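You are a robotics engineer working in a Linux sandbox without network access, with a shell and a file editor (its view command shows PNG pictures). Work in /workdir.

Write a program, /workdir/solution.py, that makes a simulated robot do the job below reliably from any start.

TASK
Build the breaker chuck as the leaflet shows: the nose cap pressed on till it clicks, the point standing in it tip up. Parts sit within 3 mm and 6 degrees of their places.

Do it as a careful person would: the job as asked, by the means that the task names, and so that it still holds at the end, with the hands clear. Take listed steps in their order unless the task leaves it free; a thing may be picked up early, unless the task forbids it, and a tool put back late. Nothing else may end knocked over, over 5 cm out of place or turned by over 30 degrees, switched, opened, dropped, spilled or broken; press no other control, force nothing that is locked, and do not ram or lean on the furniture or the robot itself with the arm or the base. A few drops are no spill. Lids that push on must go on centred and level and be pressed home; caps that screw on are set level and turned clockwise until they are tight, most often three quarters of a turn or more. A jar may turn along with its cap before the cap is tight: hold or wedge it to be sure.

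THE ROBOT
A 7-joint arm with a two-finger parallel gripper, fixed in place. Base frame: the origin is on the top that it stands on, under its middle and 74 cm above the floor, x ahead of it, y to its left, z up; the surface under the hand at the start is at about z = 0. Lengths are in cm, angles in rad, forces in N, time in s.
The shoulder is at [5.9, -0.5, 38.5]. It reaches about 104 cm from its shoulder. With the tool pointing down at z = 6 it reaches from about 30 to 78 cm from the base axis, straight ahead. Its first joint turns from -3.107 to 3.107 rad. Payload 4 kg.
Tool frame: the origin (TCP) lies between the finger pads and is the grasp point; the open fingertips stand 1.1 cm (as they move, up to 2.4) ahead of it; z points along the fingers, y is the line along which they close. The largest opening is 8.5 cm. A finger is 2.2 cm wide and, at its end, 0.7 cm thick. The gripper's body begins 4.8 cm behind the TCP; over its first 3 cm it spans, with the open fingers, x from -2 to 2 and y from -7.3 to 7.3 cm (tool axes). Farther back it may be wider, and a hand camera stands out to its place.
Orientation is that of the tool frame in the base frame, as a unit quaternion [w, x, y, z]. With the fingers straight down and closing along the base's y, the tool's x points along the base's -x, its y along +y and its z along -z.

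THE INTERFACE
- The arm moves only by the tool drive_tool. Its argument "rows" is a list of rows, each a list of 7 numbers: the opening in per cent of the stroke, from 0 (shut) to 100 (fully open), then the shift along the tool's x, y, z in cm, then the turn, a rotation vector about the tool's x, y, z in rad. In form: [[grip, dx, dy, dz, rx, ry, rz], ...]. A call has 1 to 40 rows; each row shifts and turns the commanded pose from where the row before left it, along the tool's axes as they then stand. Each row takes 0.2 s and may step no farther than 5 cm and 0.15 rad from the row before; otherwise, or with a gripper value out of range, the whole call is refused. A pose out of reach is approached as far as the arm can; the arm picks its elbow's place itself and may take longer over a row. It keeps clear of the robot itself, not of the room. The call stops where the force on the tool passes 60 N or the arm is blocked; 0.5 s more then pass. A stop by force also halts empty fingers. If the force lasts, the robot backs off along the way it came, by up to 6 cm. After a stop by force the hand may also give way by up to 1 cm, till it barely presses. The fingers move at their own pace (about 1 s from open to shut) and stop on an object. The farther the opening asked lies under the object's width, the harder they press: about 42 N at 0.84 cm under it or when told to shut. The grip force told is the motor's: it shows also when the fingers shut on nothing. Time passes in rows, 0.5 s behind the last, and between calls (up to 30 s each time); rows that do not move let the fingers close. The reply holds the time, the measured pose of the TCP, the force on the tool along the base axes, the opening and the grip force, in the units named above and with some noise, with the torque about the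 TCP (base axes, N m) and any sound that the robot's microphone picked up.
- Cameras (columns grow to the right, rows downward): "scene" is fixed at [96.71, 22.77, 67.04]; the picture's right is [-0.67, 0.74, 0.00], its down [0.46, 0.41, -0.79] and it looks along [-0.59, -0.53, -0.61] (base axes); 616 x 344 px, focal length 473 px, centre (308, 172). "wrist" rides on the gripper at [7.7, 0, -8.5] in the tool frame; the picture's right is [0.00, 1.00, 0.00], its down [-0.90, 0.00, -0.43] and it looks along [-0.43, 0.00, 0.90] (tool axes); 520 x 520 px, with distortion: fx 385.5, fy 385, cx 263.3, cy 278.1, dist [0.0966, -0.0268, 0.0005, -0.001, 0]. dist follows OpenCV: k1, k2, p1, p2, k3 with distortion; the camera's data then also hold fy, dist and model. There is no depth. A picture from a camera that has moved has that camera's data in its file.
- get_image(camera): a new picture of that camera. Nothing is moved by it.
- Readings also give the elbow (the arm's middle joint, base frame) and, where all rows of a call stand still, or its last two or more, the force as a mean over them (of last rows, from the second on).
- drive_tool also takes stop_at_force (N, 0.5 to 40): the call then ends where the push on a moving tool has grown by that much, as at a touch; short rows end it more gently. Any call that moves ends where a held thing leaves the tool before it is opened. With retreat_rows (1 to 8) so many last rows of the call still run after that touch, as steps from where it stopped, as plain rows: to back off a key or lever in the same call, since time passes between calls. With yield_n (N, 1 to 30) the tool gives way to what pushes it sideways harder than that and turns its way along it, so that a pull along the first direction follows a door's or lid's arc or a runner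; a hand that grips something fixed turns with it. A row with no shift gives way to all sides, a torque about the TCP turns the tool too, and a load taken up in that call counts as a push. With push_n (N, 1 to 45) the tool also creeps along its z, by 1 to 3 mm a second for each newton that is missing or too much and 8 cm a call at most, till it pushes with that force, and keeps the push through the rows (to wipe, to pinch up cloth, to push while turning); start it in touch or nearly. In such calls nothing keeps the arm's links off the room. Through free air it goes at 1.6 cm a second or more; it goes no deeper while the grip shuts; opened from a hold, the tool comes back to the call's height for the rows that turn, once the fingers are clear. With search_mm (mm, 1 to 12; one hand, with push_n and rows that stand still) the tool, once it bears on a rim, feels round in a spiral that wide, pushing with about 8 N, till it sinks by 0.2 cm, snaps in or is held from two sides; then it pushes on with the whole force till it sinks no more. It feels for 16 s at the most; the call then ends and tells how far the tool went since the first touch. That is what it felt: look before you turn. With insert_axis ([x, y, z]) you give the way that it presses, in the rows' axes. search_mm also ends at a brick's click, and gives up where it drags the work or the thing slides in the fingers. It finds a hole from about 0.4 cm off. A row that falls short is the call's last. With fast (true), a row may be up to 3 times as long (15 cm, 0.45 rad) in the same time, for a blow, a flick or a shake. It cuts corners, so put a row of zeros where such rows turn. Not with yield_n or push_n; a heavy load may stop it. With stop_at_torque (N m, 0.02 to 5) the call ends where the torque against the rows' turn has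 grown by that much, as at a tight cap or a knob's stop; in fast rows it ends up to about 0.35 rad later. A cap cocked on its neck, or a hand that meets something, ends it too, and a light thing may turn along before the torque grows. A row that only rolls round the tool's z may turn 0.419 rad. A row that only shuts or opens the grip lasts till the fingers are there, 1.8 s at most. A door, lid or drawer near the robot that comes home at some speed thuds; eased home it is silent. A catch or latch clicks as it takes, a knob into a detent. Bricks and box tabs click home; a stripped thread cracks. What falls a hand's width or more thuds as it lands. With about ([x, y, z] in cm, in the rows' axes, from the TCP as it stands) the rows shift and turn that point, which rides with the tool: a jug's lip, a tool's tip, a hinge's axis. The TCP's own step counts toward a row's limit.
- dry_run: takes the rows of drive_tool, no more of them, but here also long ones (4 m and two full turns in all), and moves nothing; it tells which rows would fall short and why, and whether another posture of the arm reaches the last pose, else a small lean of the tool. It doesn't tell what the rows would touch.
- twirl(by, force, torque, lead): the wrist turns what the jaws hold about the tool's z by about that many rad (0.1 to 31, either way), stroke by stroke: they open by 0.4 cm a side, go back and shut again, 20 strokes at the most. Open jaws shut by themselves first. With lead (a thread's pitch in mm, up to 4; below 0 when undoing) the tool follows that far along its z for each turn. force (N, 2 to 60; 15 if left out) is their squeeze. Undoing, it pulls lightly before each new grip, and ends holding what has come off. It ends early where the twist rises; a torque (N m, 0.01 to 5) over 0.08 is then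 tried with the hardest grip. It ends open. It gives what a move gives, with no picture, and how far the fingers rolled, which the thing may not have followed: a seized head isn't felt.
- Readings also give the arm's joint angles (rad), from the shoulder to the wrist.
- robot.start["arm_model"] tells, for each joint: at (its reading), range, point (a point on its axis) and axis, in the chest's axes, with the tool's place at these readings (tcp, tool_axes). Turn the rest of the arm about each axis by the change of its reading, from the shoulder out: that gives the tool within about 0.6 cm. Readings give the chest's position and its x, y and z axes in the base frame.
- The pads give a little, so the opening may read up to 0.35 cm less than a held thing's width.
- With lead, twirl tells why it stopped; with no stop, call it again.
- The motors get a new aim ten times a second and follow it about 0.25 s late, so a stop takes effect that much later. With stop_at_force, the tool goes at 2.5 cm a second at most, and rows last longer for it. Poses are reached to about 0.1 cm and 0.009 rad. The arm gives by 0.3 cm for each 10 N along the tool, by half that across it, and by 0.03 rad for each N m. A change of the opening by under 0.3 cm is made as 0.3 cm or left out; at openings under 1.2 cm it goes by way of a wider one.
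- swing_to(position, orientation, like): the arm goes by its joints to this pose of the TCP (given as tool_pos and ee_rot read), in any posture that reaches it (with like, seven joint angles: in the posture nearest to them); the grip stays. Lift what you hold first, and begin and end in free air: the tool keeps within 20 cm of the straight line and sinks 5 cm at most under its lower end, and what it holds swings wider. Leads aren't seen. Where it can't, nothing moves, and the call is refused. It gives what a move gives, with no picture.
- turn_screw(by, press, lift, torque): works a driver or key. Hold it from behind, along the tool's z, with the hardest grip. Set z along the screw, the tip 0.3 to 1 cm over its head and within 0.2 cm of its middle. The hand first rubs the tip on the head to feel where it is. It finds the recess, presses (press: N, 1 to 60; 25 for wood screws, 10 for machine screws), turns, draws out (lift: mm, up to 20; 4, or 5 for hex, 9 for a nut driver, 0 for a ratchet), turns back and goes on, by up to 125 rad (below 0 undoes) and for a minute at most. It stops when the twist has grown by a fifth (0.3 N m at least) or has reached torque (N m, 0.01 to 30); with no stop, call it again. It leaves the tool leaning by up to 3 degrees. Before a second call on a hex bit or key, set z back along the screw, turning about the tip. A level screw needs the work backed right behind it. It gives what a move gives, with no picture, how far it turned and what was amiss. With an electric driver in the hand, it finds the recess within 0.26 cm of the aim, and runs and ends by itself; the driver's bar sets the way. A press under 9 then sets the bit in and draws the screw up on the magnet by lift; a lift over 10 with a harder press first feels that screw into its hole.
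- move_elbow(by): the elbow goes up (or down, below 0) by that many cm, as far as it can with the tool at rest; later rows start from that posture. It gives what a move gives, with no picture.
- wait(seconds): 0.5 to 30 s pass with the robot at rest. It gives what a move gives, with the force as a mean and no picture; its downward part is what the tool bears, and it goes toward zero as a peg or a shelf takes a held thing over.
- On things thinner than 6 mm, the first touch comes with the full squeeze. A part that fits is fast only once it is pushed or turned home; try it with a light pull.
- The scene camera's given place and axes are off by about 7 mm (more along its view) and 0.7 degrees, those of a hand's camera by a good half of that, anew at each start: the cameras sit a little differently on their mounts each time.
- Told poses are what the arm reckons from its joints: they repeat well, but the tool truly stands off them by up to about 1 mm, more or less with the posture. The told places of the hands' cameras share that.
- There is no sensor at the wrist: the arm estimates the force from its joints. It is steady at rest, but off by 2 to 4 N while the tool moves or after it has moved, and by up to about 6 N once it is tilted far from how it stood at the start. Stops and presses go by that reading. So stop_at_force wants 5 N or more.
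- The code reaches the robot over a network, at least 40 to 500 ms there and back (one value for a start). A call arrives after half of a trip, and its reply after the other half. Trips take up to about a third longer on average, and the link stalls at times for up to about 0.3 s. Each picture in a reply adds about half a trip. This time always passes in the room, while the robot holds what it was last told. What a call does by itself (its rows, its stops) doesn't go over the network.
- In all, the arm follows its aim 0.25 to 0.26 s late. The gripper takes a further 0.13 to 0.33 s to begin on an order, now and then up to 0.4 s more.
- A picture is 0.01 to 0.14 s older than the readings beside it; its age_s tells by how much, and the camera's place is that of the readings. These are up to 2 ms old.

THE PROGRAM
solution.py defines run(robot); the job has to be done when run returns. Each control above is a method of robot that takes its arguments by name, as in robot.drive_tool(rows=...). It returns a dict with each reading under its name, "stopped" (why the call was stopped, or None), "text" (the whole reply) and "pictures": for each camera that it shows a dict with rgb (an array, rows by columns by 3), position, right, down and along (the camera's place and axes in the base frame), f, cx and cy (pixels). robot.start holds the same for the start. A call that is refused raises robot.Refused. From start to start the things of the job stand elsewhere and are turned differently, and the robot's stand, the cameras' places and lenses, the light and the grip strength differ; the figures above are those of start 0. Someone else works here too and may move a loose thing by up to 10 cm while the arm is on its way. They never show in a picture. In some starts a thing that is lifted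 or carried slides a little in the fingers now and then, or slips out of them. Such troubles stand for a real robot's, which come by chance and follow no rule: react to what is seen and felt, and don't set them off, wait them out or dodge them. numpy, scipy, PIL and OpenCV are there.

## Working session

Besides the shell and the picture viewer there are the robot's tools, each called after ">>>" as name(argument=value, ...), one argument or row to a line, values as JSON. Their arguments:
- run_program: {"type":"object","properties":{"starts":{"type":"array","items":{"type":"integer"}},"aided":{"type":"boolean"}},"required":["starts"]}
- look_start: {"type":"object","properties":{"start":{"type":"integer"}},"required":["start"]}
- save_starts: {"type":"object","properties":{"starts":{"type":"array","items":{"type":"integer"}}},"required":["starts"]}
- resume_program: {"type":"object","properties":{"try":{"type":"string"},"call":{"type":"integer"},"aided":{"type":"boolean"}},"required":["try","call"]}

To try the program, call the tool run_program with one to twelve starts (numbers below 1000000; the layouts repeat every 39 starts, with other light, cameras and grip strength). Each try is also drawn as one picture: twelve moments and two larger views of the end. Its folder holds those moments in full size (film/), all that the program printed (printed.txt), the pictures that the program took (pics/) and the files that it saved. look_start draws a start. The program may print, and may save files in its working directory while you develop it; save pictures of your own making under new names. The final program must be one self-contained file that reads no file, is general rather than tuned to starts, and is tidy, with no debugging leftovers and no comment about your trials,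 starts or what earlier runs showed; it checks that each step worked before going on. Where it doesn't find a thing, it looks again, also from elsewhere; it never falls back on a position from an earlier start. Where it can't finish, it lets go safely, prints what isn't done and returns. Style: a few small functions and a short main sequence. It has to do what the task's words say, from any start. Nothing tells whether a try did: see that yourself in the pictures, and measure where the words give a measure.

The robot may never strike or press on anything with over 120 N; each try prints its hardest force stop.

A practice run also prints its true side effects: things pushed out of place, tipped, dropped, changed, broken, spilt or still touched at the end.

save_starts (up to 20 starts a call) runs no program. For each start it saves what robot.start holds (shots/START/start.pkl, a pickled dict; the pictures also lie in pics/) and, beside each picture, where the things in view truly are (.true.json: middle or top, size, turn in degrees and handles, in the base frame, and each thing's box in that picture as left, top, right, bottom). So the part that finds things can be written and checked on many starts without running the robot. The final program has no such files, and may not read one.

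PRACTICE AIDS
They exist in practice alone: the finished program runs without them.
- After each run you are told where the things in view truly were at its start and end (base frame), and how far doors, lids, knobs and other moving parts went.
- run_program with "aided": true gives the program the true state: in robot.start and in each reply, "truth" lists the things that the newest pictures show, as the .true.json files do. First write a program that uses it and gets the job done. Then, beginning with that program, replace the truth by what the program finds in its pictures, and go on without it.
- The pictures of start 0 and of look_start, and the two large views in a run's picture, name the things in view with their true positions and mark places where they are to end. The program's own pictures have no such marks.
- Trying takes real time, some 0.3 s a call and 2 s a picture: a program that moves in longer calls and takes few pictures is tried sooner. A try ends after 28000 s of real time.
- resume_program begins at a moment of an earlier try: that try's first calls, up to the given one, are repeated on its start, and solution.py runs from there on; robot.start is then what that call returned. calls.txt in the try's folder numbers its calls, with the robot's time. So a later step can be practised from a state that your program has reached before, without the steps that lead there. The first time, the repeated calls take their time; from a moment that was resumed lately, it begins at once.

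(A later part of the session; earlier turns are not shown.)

```bash
cd /workdir && wc -l src/* dev/* && cat src/10_head.py src/20_shape.py src/25_things.py
```

```text
   71 src/10_head.py
  105 src/20_shape.py
   79 src/25_things.py
  115 src/30_view.py
  115 src/35_find.py
  111 src/40_hand.py
   92 src/50_arm.py
  124 src/60_survey.py
  246 src/70_job.py
   91 dev/base.py
    5 dev/build.py
   32 dev/col.py
   36 dev/common.py
    7 dev/crop.py
   32 dev/devtail.py
   29 dev/dims.py
   13 dev/e1.py
   31 dev/e2.py
   21 dev/e3.py
   46 dev/e4.py
   35 dev/e5.py
    1 dev/fix0.npy
   15 dev/lay.py
   32 dev/m1.py
   58 dev/m2.py
   21 dev/m3.py
   36 dev/m4.py
   13 dev/mont.py
   15 dev/plate.py
   18 dev/sheet.py
   23 dev/t1.py
   28 dev/t2.py
   13 dev/t3.py
   11 dev/t4.py
   60 dev/vis.py
 1780 total
"""Builds the breaker chuck: rollers, locking ring, spring, buffer ring, sleeve, nose cap, point.

Lengths are in cm. A pose is a 4x4 matrix; a part's origin is the middle of its foot, z up its axis.
"""
from contextlib import suppress
from copy import copy
from dataclasses import dataclass, field, replace
from functools import cached_property
from itertools import product

import cv2
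import numpy as np
from scipy.optimize import least_squares
from scipy.spatial import ConvexHull
from scipy.spatial.transform import Rotation


# ---------------------------------------------------------------- geometry

X, Y, Z = np.eye(3)
DEG = np.pi / 180


def unit(v):
    return v / (np.linalg.norm(v, axis=-1, keepdims=True) + 1e-12)


def wrap(angle):
    return (angle + np.pi) % (2 * np.pi) - np.pi


def pose(place=(0, 0, 0), turn=(0, 0, 0)):
    """The pose with this origin and this rotation vector or matrix."""
    T = np.eye(4)
    turn = np.array(turn, float)
    T[:3, :3], T[:3, 3] = turn if turn.ndim == 2 else cv2.Rodrigues(turn)[0], place
    return T


def inv(T):
    return pose(-T[:3, 3] @ T[:3, :3], T[:3, :3].T)


def apply(T, points):
    return np.asarray(points, float) @ T[:3, :3].T + T[:3, 3]


def shifted(T, by):
    return pose(T[:3, 3] + by, T[:3, :3])


def turn_between(A, B):
    """The rotation vector from A to B, in A's axes."""
    return Rotation.from_matrix(A[:3, :3].T @ B[:3, :3]).as_rotvec()


def heading(v):
    return np.arctan2(v[1], v[0])


def level(angle):
    return np.array([np.cos(angle), np.sin(angle), 0])


def apart(A, B):
    return np.linalg.norm(A[:3, 3] - B[:3, 3])


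def lean(T):
    """The angle between a pose's z axis and the vertical."""
    return np.arccos(np.clip(T[2, 2], -1, 1))


# ---------------------------------------------------------------- shapes

def circle(r, z, x=0.0, y=0.0):
    """Edge samples (place, direction) of a level circle."""
    a = np.linspace(0, 2 * np.pi, int(12 + 12 * r), endpoint=False)
    return np.c_[x + r * np.cos(a), y + r * np.sin(a), z + 0 * a, -np.sin(a), np.cos(a), 0 * a]


def segment(a, b):
    a, b = np.array(a, float), np.array(b, float)
    n = int(3 + 1.6 * np.linalg.norm(b - a))
    return np.c_[np.linspace(a, b, n + 2)[1:-1], np.tile(unit(b - a), (n, 1))]


def polygon(*corners):
    return np.vstack([segment(corners[i - 1], c) for i, c in enumerate(corners)])


def rectangle(x, y, z):
    return polygon((x, y, z), (-x, y, z), (-x, -y, z), (x, -y, z))


def painted(colour, samples, count=12):
    """Swatches (place, colour) along these edge samples."""
    picks = np.linspace(0, len(samples), count, endpoint=False).astype(int)
    return np.c_[samples[picks, :3], np.tile(colour, (count, 1))]


def outside(*gaps):
    """Signed distance from a solid, given the gaps to its sides."""
    gaps = np.array(gaps)
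    return np.linalg.norm(np.maximum(gaps, 0), axis=0) + np.minimum(gaps.max(0), 0)


@dataclass
class Drum:
    """An upright cylinder, maybe with a bore."""
    r: float
    z0: float
    z1: float
    bore: float = -9.0
    x: float = 0.0
    y: float = 0.0

    def distance(self, P):
        r = np.hypot(P[..., 0] - self.x, P[..., 1] - self.y)
        return outside(np.maximum(r - self.r, self.bore - r), self.z0 - P[..., 2], P[..., 2] - self.z1)

    def corners(self):
        return np.vstack([circle(self.r, z, self.x, self.y)[:, :3] for z in (self.z0, self.z1)])

    def flanks(self, eye):
        """The two lines that bound it as seen from the eye."""
        way = eye - [self.x, self.y, eye[2]]
        spread = np.arccos(min(1, self.r / np.linalg.norm(way)))
        feet = [[self.x, self.y, 0] + self.r * level(heading(way) + s * spread) for s in (1, -1)]
        return np.vstack([segment(f + self.z0 * Z, f + self.z1 * Z) for f in feet])


class Hull:
    """The convex solid with these corners."""

    def __init__(self, points):
        self.points = np.array(list(points), float)
        self.sides = np.unique(ConvexHull(self.points).equations.round(6), axis=0)

    def distance(self, P):
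        return outside(*np.moveaxis(P @ self.sides[:, :3].T + self.sides[:, 3], -1, 0))

    def corners(self):
        return self.points


def block(x, y, z):
    return Hull(product((-x, x), (-y, y), (0, z)))


@dataclass(eq=False)
class Shape:
    """Solids, their sharp edges, round walls whose outline shows, and swatches of colour."""
    name: str
    solids: list
    edges: list = field(default_factory=list)
    walls: list = field(default_factory=list)
    swatches: list = field(default_factory=list)
    yaw_span: float = 0.0       # half the turn about the vertical after which it looks the same

    @cached_property
    def size(self):
        return np.linalg.norm(np.ptp(np.vstack([s.corners() for s in self.solids]), axis=0)) / 2

    def distance(self, P):
        return np.min([s.distance(P) for s in self.solids], axis=0)

    def hides(self, eye, P):
        steps = np.r_[0.12:1:0.12, 1:14:0.3][:, None, None]
        return (self.distance(P + steps * unit(eye - P)) < -0.03).any(0)

    def outline(self, eye):
        """The edge samples that show from the eye."""
        lines = [w.flanks(eye) for w in self.walls if np.hypot(eye[0] - w.x, eye[1] - w.y) > w.r + 2]
        samples = np.vstack(self.edges + lines)
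        return samples[~self.hides(eye, samples[:, :3])]


# ---------------------------------------------------------------- the things

# Colours are log(red/green), log(blue/green) and log(brightness), all relative to the bench.
BENCH, PAPER, STEEL = (0, 0, 0), (0.17, -0.17, 0.6), (0.17, -0.13, 0.2)
GREEN, TEAL, RED = (-0.03, -0.19, -0.2), (-0.3, -0.11, -0.3), (0.95, -0.2, -0.2)
ORANGE, GREY, BLACK = (0.4, -0.47, 0), (0.09, -0.07, -0.45), (0.12, -0.1, -0.62)

TUBE_TOP, POCKET_X = 11.0, 2.0

SPINDLE = Shape(
    "spindle", [block(5.44, 5.44, 1.05), block(3.8, 3.8, 2.2), Drum(2.9, 0, 3.6), Drum(1.3, 0, TUBE_TOP)],
    [rectangle(5.44, 5.44, 1.05), rectangle(3.8, 3.8, 2.2), circle(2.9, 3.6), circle(0.96, TUBE_TOP)]
    + [circle(0.655, 3.6, s * POCKET_X) for s in (1, -1)]
    + [circle(0.51, 2.48, x, y) for x, y in product((3.05, -3.05), repeat=2)]
    + [circle(0.33, 1.1, c, c) for c in (4.75, -4.75)],
    [Drum(1.29, 4.6, 9.6)],
    [painted(GREEN, rectangle(4.8, 4.8, 1.05), 16), painted(STEEL, circle(2.9, 3), 8)], np.pi / 2)

RACK = Shape("rack", [block(6.72, 2.18, 3.02)], [rectangle(6.72, 2.18, 3.02), rectangle(6.72, 2.18, 0)], [],
             [painted(ORANGE, rectangle(5.8, 1.4, 3.02), 16)], np.pi / 2)


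def leaflet_frame(inset):
    corners = [(s * (21.1 - inset), 15.2 + t * (15.2 - inset)) for s, t in ((1, 1), (-1, 1), (-1, -1), (1, -1))]
    return polygon(*((x, -9.6 + 0.49 * up, 0.2 + 0.872 * up) for x, up in corners))


LEAFLET = Shape(
    "leaflet", [Hull((x, y, z) for x in (-21.1, 21.1) for y, z in ((-9.7, 0), (5.3, 26.7), (9.7, 0)))],
    [leaflet_frame(0)], [],
    [painted(PAPER, leaflet_frame(2), 24), painted(BENCH, segment((-21, -13, 0), (21, -13, 0)), 8)], np.pi)

STAND = Shape("robot's stand", [Hull(product((-10, 12), (-13.5, 21.5), (0, 10))), Drum(9, 0, 10),
                                Drum(5.5, 0, 42, x=6), Drum(3.5, 0, 120, x=-5.5, y=17.5)])
UNSEEN = Shape("room not yet seen", [block(200, 200, 27)])


@dataclass(eq=False, kw_only=True)
class Part(Shape):
    width: float                # between the finger pads
    height: float
    seat: float                 # height of its foot when it is in place
    low: float                  # how far over its foot the fingertips end
    entry: float = TUBE_TOP     # height of the rim that its foot has to pass
    squeeze: float = 1.0        # how far under its width the fingers are told to shut
    soft: bool = False          # a grip squashes it
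    in_rack: tuple = ()         # the place of its foot in the rack


def ring_part(name, colour, width, height, rims, **handling):
    """A ring; its rims (radius, height) begin with the outer and the inner one of its top face."""
    r, top, bore = width / 2, rims[0][0], min(rim[0] for rim in rims)
    solids = [Drum(r - 0.05, 0.1, height - 0.3, bore + 0.05), Drum(top, 0.1, height - 0.03, bore + 0.12)]
    swatches = [painted(colour, circle((top + rims[1][0]) / 2, height), 10), painted(BENCH, circle(r + 1.5, 0), 4)]
    return Part(name, solids, [circle(*rim) for rim in rims], [Drum(r - 0.02, 0.2, height - 0.4)], swatches,
                width=width, height=height, **handling)


ROLLERS = [Part(name, [Drum(0.6, 0.1, 2.68), Drum(0.5, 0, 2.8)], [circle(0.48, 2.8), circle(0.6, 2.68), circle(0.6, 0.12)],
                [Drum(0.6, 0.2, 2.6)],
                [painted(STEEL, segment((0, 0, 0), (0, 0, 2.8)), 5)],
                width=1.2, height=2.8, seat=2.4, low=1.25, entry=3.6, in_rack=(x, 0, 2))
           for name, x in (("first locking roller", 4.36), ("second locking roller", 0.21))]
RING = ring_part("locking ring", GREY, 5.97, 2.1, [(2.94, 2.07), (1.35, 2.07), (2.95, 0.07)], seat=3.6, low=1.1)
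SPRING = ring_part("coil spring", STEEL, 3.6, 2.4, [(1.79, 2.4), (1.43, 2.4), (1.75, 0.11)], seat=5.7, low=0.5)
BUFFER = ring_part("buffer ring", RED, 4.0, 1.1, [(1.87, 1.1), (1.42, 1.11), (2.0, 0.11), (1.33, 0.08)],
                   seat=8.1, low=0.2, squeeze=0.35, soft=True)
SLEEVE = ring_part("grip sleeve", TEAL, 5.35, 4.0, [(2.37, 4.0), (1.36, 3.92), (2.65, 3.69), (2.63, 0.03)],
                   seat=5.7, low=1.8)
CAP = ring_part("nose cap", BLACK, 3.8, 1.7, [(1.59, 1.7), (1.04, 1.72), (1.9, 0.08)],
                seat=9.8, low=0.35, squeeze=0.27, soft=True)
POINT = Part("point", [Drum(0.9, 0.1, 12.2), Drum(0.45, 12, 16)], [circle(0.9, 6.4), circle(0.88, 0.1)],
             [Drum(0.9, 3.2, 11.4)],
             [painted(BLACK, segment((0, 0, 7), (0, 0, 14)), 6), painted(STEEL, segment((0, 0, 1), (0, 0, 6)), 4)],
             width=1.8, height=16.0, seat=6.0, low=9.3, entry=11.5, in_rack=(-4.35, 0, 0.4))

STEPS = [*ROLLERS, RING, SPRING, BUFFER, SLEEVE, CAP, POINT]
```

```bash
cd /workdir && cat src/30_view.py src/35_find.py src/40_hand.py
```

```text
# ---------------------------------------------------------------- pictures

def sample(image, uv, mode=cv2.INTER_LINEAR):
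    """The image's values at pixels uv; zero off the picture."""
    flat = np.clip(uv, -9, 9999).astype(np.float32).reshape(-1, 2)
    grid = np.resize(flat, (len(flat) // 1000 + 1, 1000, 2))
    values = cv2.remap(image, grid, None, mode).reshape(-1, *image.shape[2:])
    return values[:len(flat)].reshape(uv.shape[:-1] + image.shape[2:])


def edge_directions(tone):
    """Per pixel: the doubled angle of its edge as a vector, of length 1 where the edge is clear."""
    gx, gy = (cv2.Sobel(tone, cv2.CV_32F, *d, scale=1 / 8) for d in ((1, 0), (0, 1)))
    xx, yy, xy = (gx * gx).sum(2), (gy * gy).sum(2), (gx * gy).sum(2)
    return np.dstack([xx - yy, 2 * xy]) / (xx + yy + 0.025 ** 2)[..., None]


def bench_relative(rgb):
    """The picture's colours relative to that of the bench, which is the bluest large area."""
    r, g, b = np.moveaxis(np.log(cv2.GaussianBlur(rgb, (0, 0), 0.7) + 6), -1, 0)
    colour = np.dstack([r - g, b - g, (r + g + b) / 3])
    blueness = 2 * b - r - g - (colour[..., 2] < np.percentile(colour[..., 2], 20))
    return colour - np.median(colour[blueness >= np.percentile(blueness, 75)], axis=0)


class View:
    """A picture with its camera. `mount` corrects the camera's told pose; `blind` marks pixels to ignore."""

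    def __init__(self, picture, mount=np.eye(4)):
        axes = np.array([picture[k] for k in ("right", "down", "along")]).T
        self.told = pose(picture["position"], Rotation.from_matrix(axes).as_matrix())
        self.camera = self.told @ mount
        self.focal = np.array([picture["f"], picture.get("fy", picture["f"])])
        self.centre = np.array([picture["cx"], picture["cy"]])
        self.dist = np.array(picture.get("dist", np.zeros(5)), float)
        self.rgb = picture["rgb"].astype(np.float32)
        self.tone = cv2.GaussianBlur(np.sqrt(self.rgb / np.median(self.rgb) + 0.04), (0, 0), 0.7)
        self.colour = bench_relative(self.rgb)
        self.grain = edge_directions(self.tone)
        self.blind = np.zeros(self.rgb.shape[:2], np.uint8)

    @property
    def eye(self):
        return self.camera[:3, 3]

    def pixel_size(self, place):
        return np.linalg.norm(place - self.eye) / self.focal[0]

    def project(self, P):
        Q = (P - self.eye) @ self.camera[:3, :3]
        depth = np.maximum(Q[..., 2], 1e-3)
        x, y = Q[..., 0] / depth, Q[..., 1] / depth
        k1, k2, p1, p2, k3 = self.dist
        r = np.minimum(x * x + y * y, 2)
        bent = [x * k + 2 * p1 * x * y + p2 * (r + 2 * x * x), y * k + p1 * (r + 2 * y * y) + 2 * p2 * x * y]
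        return np.stack(bent, -1) * self.focal + self.centre

    def shows(self, uv):
        return sample(1 - self.blind, uv, cv2.INTER_NEAREST) > 0

    def without(self, things, rim=1):
        """A copy that is blind where these (shape, pose) things are."""
        view = copy(self)
        view.blind = np.zeros_like(self.blind)
        for shape, T in things:
            for solid in shape.solids:
                P = apply(T, solid.corners())
                P = P[(P - self.eye) @ self.camera[:3, 2] > 0.5]
                if len(P):
                    uv = np.clip(self.project(P), -3000, 3000).round().astype(np.int32)
                    cv2.fillConvexPoly(view.blind, cv2.convexHull(uv), 1)
        view.blind = cv2.dilate(view.blind, np.ones((2 * rim + 1,) * 2)) | self.blind
        return view

    def trace(self, samples):
        """Pixels and picture normals of edge samples."""
        uv = self.project(samples[..., :3])
        along = unit(self.project(samples[..., :3] + 0.01 * samples[..., 3:]) - uv)
        return uv, along[..., ::-1] * [1, -1]

    def mean_shown(self, values, uv):
        shown = self.shows(uv)
        return (values * shown).sum(-1) / np.maximum(shown.sum(-1), 0.5 * shown.shape[-1])

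    def support(self, samples, blur=0.0):
        """How well picture edges follow the samples (last axis but one): 1 at best, 0 by chance."""
        uv, n = self.trace(samples)
        grain = sample(cv2.GaussianBlur(self.grain, (0, 0), blur) if blur else self.grain, uv)
        nx, ny = n[..., 0], n[..., 1]
        return self.mean_shown(grain[..., 0] * (nx * nx - ny * ny) + grain[..., 1] * 2 * nx * ny, uv)

    def likeness(self, places, colours):
        """How well the picture has these colours at these places (last axis but one), from 0 to 1."""
        uv = self.project(places)
        leeway = np.c_[0.07 + 0.25 * np.abs(colours[:, :2]), np.full(len(colours), 0.4)]
        misfit = (((sample(self.colour, uv) - colours) / leeway) ** 2).sum(-1)
        return self.mean_shown(np.exp(-0.5 * misfit), uv)

    def nearest_edges(self, samples, reach):
        """For each sample: the edge pixel found within reach, the normal, and a weight."""
        uv, n = self.trace(samples)
        steps = np.arange(-reach - 1.5, reach + 1.6, 0.5)
        across, along = uv[:, None] + steps[:, None] * n[:, None], n[:, None, ::-1] * [1, -1]
        profile = np.mean([sample(self.tone, across + k * along) for k in (-1.5, 0, 1.5)], axis=0)
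        slope = np.linalg.norm(profile[:, 2:] - profile[:, :-2], axis=2)
        before, here, after, steps = slope[:, :-2], slope[:, 1:-1], slope[:, 2:], steps[2:-2]
        peaks = here * (here >= before) * (here >= after) * np.exp(-0.5 * (steps / reach) ** 2)
        best = np.arange(len(uv)), peaks.argmax(1)
        bend = np.minimum(before[best] - 2 * here[best] + after[best], -1e-6)
        found = uv + (steps[best[1]] + 0.25 * (before[best] - after[best]) / bend)[:, None] * n
        weight = np.clip((peaks[best] - 0.012) / 0.04, 0, 1) * self.shows(uv + 3 * n) * self.shows(uv - 3 * n)
        return found, n, weight


# ---------------------------------------------------------------- finding things in pictures

def placed(samples, T):
    """Edge samples moved by a pose or by a stack of poses."""
    R = np.swapaxes(T[..., :3, :3], -1, -2)
    return np.concatenate([samples[:, :3] @ R + T[..., None, :3, 3], samples[:, 3:] @ R], axis=-1)


def poses(twists):
    """A stack of poses from rows of shift and rotation vector."""
    T = np.tile(np.eye(4), (len(twists), 1, 1))
    T[:, :3, :3], T[:, :3, 3] = Rotation.from_rotvec(twists[:, 3:]).as_matrix(), twists[:, :3]
    return T


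def grid(spans, steps):
    """All combinations of multiples of each step that cover each span either way."""
    axes = [s * np.arange(-round(span / s), round(span / s) + 1) for span, s in zip(spans, steps)]
    return np.stack(np.meshgrid(*axes, indexing="ij"), -1).reshape(-1, len(axes))


def seen(view, shape, T):
    """The shape's edge samples that face the camera when it has pose T, in its own frame."""
    return shape.outline(apply(inv(T), view.eye))


def edge_match(view, shape, T):
    return view.support(placed(seen(view, shape, T), T))


def merit(view, shape, T):
    """How well the picture shows the shape's edges and colours at this pose, from 0 to 1."""
    swatches = np.vstack(shape.swatches)
    colour = view.likeness(apply(T, swatches[:, :3]), swatches[:, 3:])
    return np.sqrt(max(edge_match(view, shape, T), 0) * colour)


def in_sight(view, shape, T):
    return view.shows(view.project(apply(T, seen(view, shape, T)[:, :3]))).mean() > 0.85


def settle(scenes, start, spread, reaches=(3, 2, 1.5)):
    """Fits parameters so that model edges lie on picture edges.

    scenes(x) lists (view, shape, pose) for parameters x; `spread` is how far they may be from `start`.
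    """
    x, spread = np.array(start, float), np.maximum(spread, 1e-5)
    for reach in reaches:
        marks = []
        for view, shape, T in scenes(x):
            samples = seen(view, shape, T)
            marks.append((samples[:, :3], *view.nearest_edges(placed(samples, T), reach)))

        def misses(y):
            return np.concatenate([((view.project(apply(T, P)) - found) * n).sum(1)
                                   for (view, _, T), (P, found, n, _) in zip(scenes(y), marks)])

        trust, first, step = np.concatenate([m[3] for m in marks]), misses(x), np.zeros(len(x))
        slopes = np.array([misses(x + d) - first for d in np.diag(spread * 1e-3)]).T / 1e-3
        for _ in range(6):
            weight = trust / (1 + ((first + slopes @ step) / (0.35 * reach)) ** 2) / 2
            step = -np.linalg.solve(slopes.T * weight @ slopes + np.eye(len(x)),
                                    slopes.T @ (weight * first) + (x - start) / spread)
        x = x + step * spread
    return x


def fit(view, shape, T, span, pivot=None):
    """The pose that puts the shape's edges on the picture's.

    It differs from T by about `span` at most: shifts along and turns about the axes of the pivot.
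    """
    pivot = T if pivot is None else pivot
    local = inv(pivot) @ T
    step = 2.5 * view.pixel_size(pivot[:3, 3])
    twists = grid(span, [step] * 3 + [step / shape.size] * 3)
    support = view.support(placed(seen(view, shape, T), pivot @ poses(twists) @ local), blur=1.2)
    best = twists[np.argmax(support - 0.02 * ((twists / np.maximum(span, 1e-5)) ** 2).sum(1))]

    def moved(x):
        return pivot @ pose(x[:3], x[3:]) @ local

    return moved(settle(lambda x: [(view, shape, moved(x))], best, span))


def find(view, shape, near, radius, rest=np.eye(4), tries=3):
    """The best pose on the bench within the radius, and its merit.

    `rest` is how the shape lies on the bench, but for a turn about the vertical.
    """
    yaw_span = shape.yaw_span if abs(rest[2, 2]) > 0.9 else np.pi
    step = max(shape.size / 9, 0.25)
    places = grid([radius] * 2, [step] * 2)
    places = np.c_[places[np.hypot(*places.T) < radius + step] + near[:2]] @ np.eye(2, 3)
    places = places[view.shows(view.project(places))]
    yaws = grid([yaw_span], [0.16])[:, 0]
    if not len(places):
        return None, 0.0
    swatches = np.vstack(shape.swatches)
    colour = np.array([view.likeness(places[:, None] + apply(pose(turn=a * Z) @ rest, swatches[:, :3]),
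                                     swatches[:, 3:]) for a in yaws])
    which, where = np.unravel_index(np.argsort(-colour, axis=None)[:1500], colour.shape)
    stack = poses(np.c_[places[where], np.outer(yaws[which], Z)])
    from_above = placed(shape.outline(apply(inv(rest), 500 * Z)), rest)
    blur = max(0.8, 0.4 * step / view.pixel_size(places[where[0]]))
    promise = colour[which, where] * (0.1 + np.maximum(view.support(placed(from_above, stack), blur), 0))
    found = []
    for _ in range(tries):
        pivot = stack[promise.argmax()]
        promise[np.linalg.norm(places[where] - pivot[:3, 3], axis=1) < 0.5 * shape.size] = -1
        T = fit(view, shape, pivot @ rest, [step, step, 0, 0, 0, min(yaw_span, 0.12)], pivot)
        found.append((T, merit(view, shape, T)))
    return max(found, key=lambda f: f[1])


# ---------------------------------------------------------------- the hand and the arm's geometry

STROKE = 8.5
CAMERA_PLACE, CAMERA_AXIS = np.array([7.67, 0, -8.49]), np.array([-0.43, 0, 0.903])


def fingertip(opening):
    """How far the fingertips stand ahead of the TCP."""
    return np.sqrt(5.75 ** 2 - (opening / 2 - 0.55) ** 2) - 3.3


def tool_turn(yaw, tilt):
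    """Fingers down with the camera towards `yaw`; a positive tilt leans the fingers that way."""
    return pose(turn=yaw * Z) @ pose(turn=np.pi * X) @ pose(turn=tilt * Y)


def finger_shape(opening):
    """The fingers as the wrist camera sees them."""
    y, z = opening / 2, fingertip(opening)
    pad = [(1.15, y, z), (1.15, y + 0.8, z), (1.15, y, z - 3.8), (1.15, y + 2.2, z - 3.8)]
    link = [(1.5, y, z - 3.8), (1.5, y + 3, z - 3.8), (2, y + 5, -6), (2, min(y, 1), -7)]
    return Shape("fingers", [Hull(np.array(p) * [sx, sy, 1] for p in piece for sx in (1, -1))
                             for piece in (pad, link) for sy in (1, -1)])


def hand_balls(opening):
    """Balls that fill the hand: centre, radius and the room wanted round each."""
    y, z = opening / 2, fingertip(opening)
    half = [(x, y + 0.35, z - back, 0.35, 1) for x in (-0.75, 0, 0.75) for back in (0.35, 1.1, 2)]
    half += [(x, y + 0.8, z - 3, 0.8, 1) for x in (-0.35, 0.35)]
    half += [(0, y + 1.5, z - 4.6, 1.5, 2), (0, 5.3, -6.8, 2, 3), (0, 2.6, -6.8, 2, 1), (6.5, 3, -16, 3, 3)]
    middle = [(0, 0, -6.8, 2, 0.5), (0, 0, -10, 4, 3), (8.3, 0, -9.8, 2.4, 3), (5, 0, -12.5, 2.8, 3),
              (-3.4, 0, -11, 2.8, 3)] + [(0, 0, back, 4.8, 3) for back in (-15, -20, -25, -31)]
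    return np.vstack([half, np.array(half) * [1, -1, 1, 1, 1], middle])


class Kinematics:
    """The arm's joints; all methods take stacks of postures or poses."""

    def __init__(self, start):
        model, chest = start["arm_model"], pose(start["chest position"], np.array(start["chest axes"]).T)
        self.at, self.limits = np.array(model["at"]), np.array(model["range"])
        self.points, self.axes = apply(chest, model["point"]), unit(np.array(model["axis"]) @ chest[:3, :3].T)
        turn = Rotation.from_matrix(np.array(model["tool_axes"]).T).as_matrix()
        self.tool = chest @ pose(model["tcp"], turn)
        self.foot = self.points[0] * [1, 1, 0]
        self.upper, self.fore, self.hand = (np.linalg.norm(b - a) for a, b in (
            self.points[[1, 3]], self.points[[3, 5]], (self.points[5], self.tool[:3, 3])))

    def forward(self, q):
        """The tool poses, and a point on and the axis of each joint."""
        T, points, axes = np.tile(np.eye(4), (len(q), 1, 1)), [], []
        for point, axis, angles in zip(self.points, self.axes, (q - self.at).T):
            points.append(T[:, :3, :3] @ point + T[:, :3, 3])
            axes.append(T[:, :3, :3] @ axis)
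            T = T @ pose(point) @ poses(np.outer(angles, np.r_[0, 0, 0, axis])) @ pose(-point)
        return T @ self.tool, np.stack(points, 1), np.stack(axes, 1)

    def solve(self, T):
        """Elbow-up postures for these tool poses; NaN where one is out of reach."""
        wrist = T[:, :3, 3] - self.hand * T[:, :3, 2]
        way = wrist - self.foot - self.points[1, 2] * Z
        q, free = np.zeros((len(T), 7)), [0, 1, 3]
        bend = ((way ** 2).sum(1) - self.upper ** 2 - self.fore ** 2) / (2 * self.upper * self.fore)
        q[:, 0], q[:, 3] = heading(way.T), np.arccos(np.clip(bend, -0.9, 0.99))
        q[:, 1] = np.arccos(unit(way)[:, 2]) - q[:, 3] * self.fore / (self.upper + self.fore)
        for _ in range(4):
            _, points, axes = self.forward(q)
            J = np.cross(axes[:, free], points[:, 5:6] - points[:, free])
            miss = (wrist - points[:, 5])[..., None]
            q[:, free] += np.linalg.solve(J @ J.swapaxes(1, 2) + np.eye(3), J @ miss)[..., 0].clip(-0.3, 0.3)
        straight, points, _ = self.forward(q)
        M = T[:, :3, :3].swapaxes(1, 2) @ straight[:, :3, :3]
        side = np.where(M[:, 2, 0] > 0.25 * np.abs(M[:, 2, 1]), -1, 1)
        q[:, 4] = np.arctan2(side * M[:, 2, 1], -side * M[:, 2, 0])
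        q[:, 5] = side * np.arccos(M[:, 2, 2].clip(-1, 1))
        q[:, 6] = np.arctan2(side * M[:, 1, 2], side * M[:, 0, 2])
        q[np.linalg.norm(wrist - points[:, 5], axis=1) > 0.2] = np.nan
        return q

    def strain(self, q):
        """A cost for postures near a joint's limit, a stretched elbow or a straight wrist."""
        room = np.minimum(q - self.limits[:, 0], self.limits[:, 1] - q)
        room[:, 3] = np.minimum(room[:, 3], q[:, 3] - 0.12)
        cost = 3 * (np.maximum(1 - room / 0.45, 0) ** 2).sum(1) + np.maximum(1 - np.abs(q[:, 5]) / 0.3, 0)
        return np.where((room > 0.07).all(1), cost + 0.1 * np.abs(q[:, 4]) + 0.1 * np.abs(q[:, 6]), np.inf)

    def crowding(self, q, balls, obstacles):
        """A cost for how near the hand's balls and the forearm come to the (shape, pose) obstacles."""
        T, points, _ = self.forward(np.nan_to_num(q))
        forearm = np.linspace(points[:, 3], points[:, 5], 5, endpoint=False).swapaxes(0, 1)
        centres = np.concatenate([placed(balls[:, [0, 1, 2] * 2], T)[..., :3], forearm], axis=1)
        radius, wanted = np.vstack([balls[:, 3:], [(5, 4)] * 5]).T
        gaps = [np.where(wanted > 1, centres[..., 2] - 1, 10 * centres[..., 2] - 3) - radius]
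        gaps += [shape.distance(apply(inv(P), centres)) - radius for shape, P in obstacles]
        least = (np.array(gaps) / wanted).min(-1)
        return np.where(least.min(0) > 0, 4 * (np.maximum(1 - least, 0) ** 2).sum(0), np.inf)

    def cost(self, T, rises, balls, obstacles):
        """The cost of each tool pose, together with the poses that lie these heights above it."""
        costs = []
        for rise in rises:
            q = self.solve(pose(rise * Z) @ T)
            cost = self.strain(q)
            able = np.isfinite(cost)
            if able.any():
                cost[able] += self.crowding(q[able], balls, obstacles)
            costs.append(cost)
        return np.max(costs, axis=0)
```

```bash
cd /workdir && cat src/50_arm.py src/60_survey.py
```

```text
# ---------------------------------------------------------------- moving the arm

class Setback(Exception):
    """A step did not work."""


class Arm:
    """The robot's controls, with the commanded pose (`aim`) and the measured one (`tool`) kept track of."""

    def __init__(self, robot):
        self.robot, self.model = robot, Kinematics(robot.start)
        self.mount, self.opening, self.sounds = np.eye(4), STROKE, []
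        self.read(robot.start)

    def read(self, reply, aim=None):
        w, x, y, z = reply["ee_rot"]
        self.tool = pose(reply["tool_pos"], Rotation.from_quat([x, y, z, w]).as_matrix())
        self.joints, self.width = np.array(reply["joint angles"]), reply["grip_width"]
        self.force = np.array(reply.get("mean force", reply["ft_force"]))
        self.sounds += [str(reply["heard"])] if reply.get("heard") else []
        self.aim = self.tool if aim is None or apart(aim, self.tool) > 1.5 else aim
        self.reply = reply  # DEV

    def row(self, shift=(0, 0, 0), turn=(0, 0, 0)):
        return [float(v) for v in (100 * min(self.opening / STROKE, 1), *shift, *turn)]

    def grip(self, opening):
        self.opening = max(opening, 0)
        self.read(self.robot.drive_tool(rows=[self.row()] * 2), self.aim)

    def move(self, goal, step=4.0, force=None):
        """Goes straight to the goal, `step` in each row. False if a touch or a block stopped it."""
        start, way, turn = self.aim, goal[:3, 3] - self.aim[:3, 3], turn_between(self.aim, goal)
        n = int(min(40, 1 + max(np.linalg.norm(way) / step, np.linalg.norm(turn) / 0.08)))
        rows = [self.row(way / n @ (start @ pose(turn=turn * i / n))[:3, :3], turn / n) for i in range(n)]
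        reply = self.robot.drive_tool(rows=rows, **({"stop_at_force": force} if force else {}))
        done = 1.0
        if reply["stopped"]:
            done = (np.array(reply["tool_pos"]) - start[:3, 3]) @ way / (way @ way + 1e-9)
        self.read(reply, shifted(start @ pose(turn=done * turn), done * way))
        return not reply["stopped"]

    def rise(self, by, step=4.0):
        self.move(shifted(self.aim, by * Z), step)

    def swing(self, posture, goal):
        x, y, z, w = Rotation.from_matrix(goal[:3, :3]).as_quat().tolist()
        try:
            reply = self.robot.swing_to(position=goal[:3, 3].tolist(), orientation=[w, x, y, z],
                                        like=posture.tolist())
        except self.robot.Refused as refusal:
            note("refused", refusal)  # DEV
            raise Setback("the arm can't swing there") from refusal
        self.read(reply, goal)
        note("swing", self.joints - posture, reply["stopped"], level=2)  # DEV
        if reply["stopped"]:
            raise Setback("the arm was stopped on its way")

    def travel(self, goal, where, load=np.zeros((0, 5))):
        """Goes to the goal by the joints, lifting the arm at the shoulder as far as the things call for."""
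        end, balls = self.model.solve(goal[None])[0], np.vstack([hand_balls(self.width), load])
        lift, routes = np.array([0, -1, 0, 0, 0, 0.5 * (abs(end[5]) < 1.4), 0]), []
        for a, b in product((0, 0.15, 0.3, 0.5, 0.8), repeat=2):
            stops = np.array([self.joints, self.joints + a * lift, end + b * lift, end])
            stops = stops.clip(*self.model.limits.T)
            path = np.vstack([np.linspace(p, q, n + 1)[1:] for p, q, n in zip(stops, stops[1:], (6, 30, 6))])
            costs = self.model.crowding(path, balls, obstacles(where))
            routes.append((costs.max() + costs.mean() + 1.5 * (a + b), stops))
        cost, stops = min(routes, key=lambda route: route[0])
        if not np.isfinite(cost):
            raise Setback("there is no free way")
        postures = [q for a, b in zip(stops, stops[1:])
                    for q in np.linspace(a, b, 1 + int(np.ceil(np.abs(b - a).max() / 1.3)))[1:]]
        note("travel", goal[:3, 3], "cost", cost, "lifts", stops[0, 1] - stops[1, 1], stops[3, 1] - stops[2, 1], len(postures), "q", end)  # DEV
        for q in postures[:-1]:
            self.swing(q, self.model.forward(q[None])[0][0])
        self.swing(end, goal)

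    def look(self):
        picture = self.robot.get_image(camera="wrist")["pictures"]["wrist"]
        return View(picture, self.mount).without([(finger_shape(self.width), self.tool)])

    def overlook(self):
        return View(self.robot.get_image(camera="scene")["pictures"]["scene"])


def obstacles(where, *but):
    """The (shape, pose) pairs that the arm has to keep clear of."""
    things = [(thing, T) for thing, T in where.items() if thing not in but]
    return things + [(STAND, np.eye(4))] + [(UNSEEN, np.eye(4))] * (LEAFLET not in where)


# ---------------------------------------------------------------- looking round

YAWS = np.arange(-180, 180, 15) * DEG
SURE = 0.56


def look_at(arm, where, place, distance, yaw=None, tilt=25 * DEG):
    """A wrist picture of the place from about this distance, with the tool about so turned."""
    options = np.array(list(product(YAWS, np.arange(-15, 70, 10) * DEG, (1, 1.2))))
    tools = np.array([pose(place) @ tool_turn(a, t) @ pose(-CAMERA_PLACE - k * distance * CAMERA_AXIS)
                      for a, t, k in options])
    cost = arm.model.cost(tools, [0], hand_balls(STROKE), obstacles(where))
    wanted = heading(place - arm.model.foot) if yaw is None else yaw
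    cost += wrap(options[:, 0] - wanted) ** 2 + 3 * (options[:, 1] - tilt) ** 2 + 3 * (options[:, 2] - 1)
    if not np.isfinite(cost.min()):
        raise Setback("there is no place to look from")
    if arm.opening < STROKE:
        arm.grip(STROKE)
    arm.travel(tools[cost.argmin()], where)
    return arm.look()


def spot(view, where, things):
    """Brings what is known of these things up to date with the picture."""
    for thing in things:
        clear = view.without([(other, T) for other, T in where.items() if other is not thing])
        if thing in where:
            if not in_sight(clear, thing, where[thing]):
                continue
            T, quality = find(clear, thing, where.pop(thing)[:3, 3], 3, tries=2)
        else:
            quality = 0
        if quality < SURE and (thing is SPINDLE or SPINDLE in where):
            near, radius = (np.array([40, 10]), 70) if thing is SPINDLE else (where[SPINDLE][:3, 3], 58)
            T, quality = find(clear, thing, near, radius)
        note("spot", thing.name, quality, T[:3, 3] if quality else None, level=1)  # DEV
        if quality > (0.42 if thing is SPINDLE else SURE):
            where[thing] = T


def outlooks(arm, where):
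    """Pictures of the whole bench: from the scene camera, then from the hand at one place after another."""
    yield arm.overlook()
    if SPINDLE in where:
        middle = where[SPINDLE][:3, 3]
        places = [middle] + [middle + 30 * level(a) for a in np.arange(6) * np.pi / 3]
    else:
        places = [arm.model.foot + 55 * level(a * DEG) for a in (30, -20, 75, -65)]
    for place in places:
        with suppress(Setback):
            yield look_at(arm, where, place, 55)
    yield arm.overlook()


def search(arm, where, things):
    """Looks from place to place until all these things are found."""
    for view in outlooks(arm, where):
        spot(view, where, [thing for thing in things if thing not in where])
        if all(thing in where for thing in things):
            return
    raise Setback("not found: " + ", ".join(thing.name for thing in things if thing not in where))


def spindle_in(view, T, span):
    """The spindle's pose as this picture shows it, the pockets' direction included."""
    fits = [fit(view, SPINDLE, T @ pose(turn=a * Z), span) for a in (0, np.pi / 2)]
    return max(fits, key=lambda F: edge_match(view, SPINDLE, F))


def calibrate(arm, where):
    """Measures the spindle from several sides, and with it how the camera sits on the hand."""
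    outward, sightings = heading(where[SPINDLE][:3, 3] - arm.model.foot), []
    for turn, tilt, distance in ((0, 25, 28), (-100, 0, 25), (0, -15, 22), (100, 0, 25)):
        view = look_at(arm, where, where[SPINDLE][:3, 3] + 4 * Z, distance, outward + turn * DEG, tilt * DEG)
        T = spindle_in(view, where[SPINDLE], [1.4, 1.4, 0.4, 0.008, 0.008, 0.04])
        note("calib", T[:3, 3], heading(T[:3, 0]) / DEG, edge_match(view, SPINDLE, T))  # DEV
        if edge_match(view, SPINDLE, T) > 0.45:
            sightings.append((view, T))
    if len(sightings) < 3:
        raise Setback("the spindle can't be measured")
    marks = np.vstack([rectangle(4.5, 4.5, 1.5)[::6, :3], circle(1, TUBE_TOP)[::6, :3], circle(2, 3.6)[::6, :3]])
    first = sightings[0][1]
    flip = [pose(turn=np.pi / 2 * round(turn_between(T, first)[2] / (np.pi / 2)) * Z) for _, T in sightings]
    pixels = [view.project(apply(T @ F, marks)) for (view, T), F in zip(sightings, flip)]

    def misses(x):
        for view, _ in sightings:
            view.camera = view.told @ pose(x[:3], x[3:6])
        P = apply(pose([x[6], x[7], 0], x[8] * Z), marks)
        found = [view.project(P) - uv for (view, _), uv in zip(sightings, pixels)]
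        return np.r_[np.ravel(found) / 2, x[:3] / 0.4, x[3:6] / 0.008]

    x = least_squares(misses, np.r_[np.zeros(6), first[:2, 3], heading(first[:3, 0])], x_scale="jac").x
    note("mount", x[:3], x[3:6] / DEG, "spindle", x[6:8], x[8] / DEG, "rms px", 2 * misses(x)[:-6].std())  # DEV
    arm.mount = pose(x[:3], x[3:6])
    turns = [pose([x[6], x[7], 0], (x[8] + a) * Z) for a in (0, np.pi / 2)]
    where[SPINDLE] = max(turns, key=lambda T: sum(edge_match(view, SPINDLE, T) for view, _ in sightings))
    note("pockets", [sum(edge_match(view, SPINDLE, T) for view, _ in sightings) for T in turns])  # DEV


def stock_rack(view, where):
    """Finds which end of the rack holds the point, and notes the parts that stand in it."""
    ends = [where[RACK] @ pose(turn=a * Z) for a in (0, np.pi)]
    fits = [[fit(view, POINT, T @ pose(POINT.in_rack), [0.4, 0.4, 0, 0, 0, 0])] for T in ends]
    note("rack ends", [merit(view, POINT, f[0]) for f in fits])  # DEV
    where[RACK] = ends[int(np.argmax([merit(view, POINT, f[0]) for f in fits]))]
    where.update({part: where[RACK] @ pose(part.in_rack) for part in STEPS if part.in_rack})


def survey(arm, where):
    """Finds everything on the bench and measures the spindle closely."""
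    loose = [SLEEVE, BUFFER, RING, CAP, SPRING]
    spot(View(arm.robot.start["pictures"]["scene"]), where, [SPINDLE, RACK, LEAFLET, *loose])
    arm.rise(8)
    if SPINDLE not in where:
        search(arm, where, [SPINDLE])
    view = look_at(arm, where, where[SPINDLE][:3, 3], 55)
    spot(view, where, [SPINDLE, RACK, LEAFLET, *loose])
    if len(where) < 8:
        search(arm, where, [SPINDLE, RACK, LEAFLET, *loose])
    stock_rack(view, where)
    calibrate(arm, where)
```

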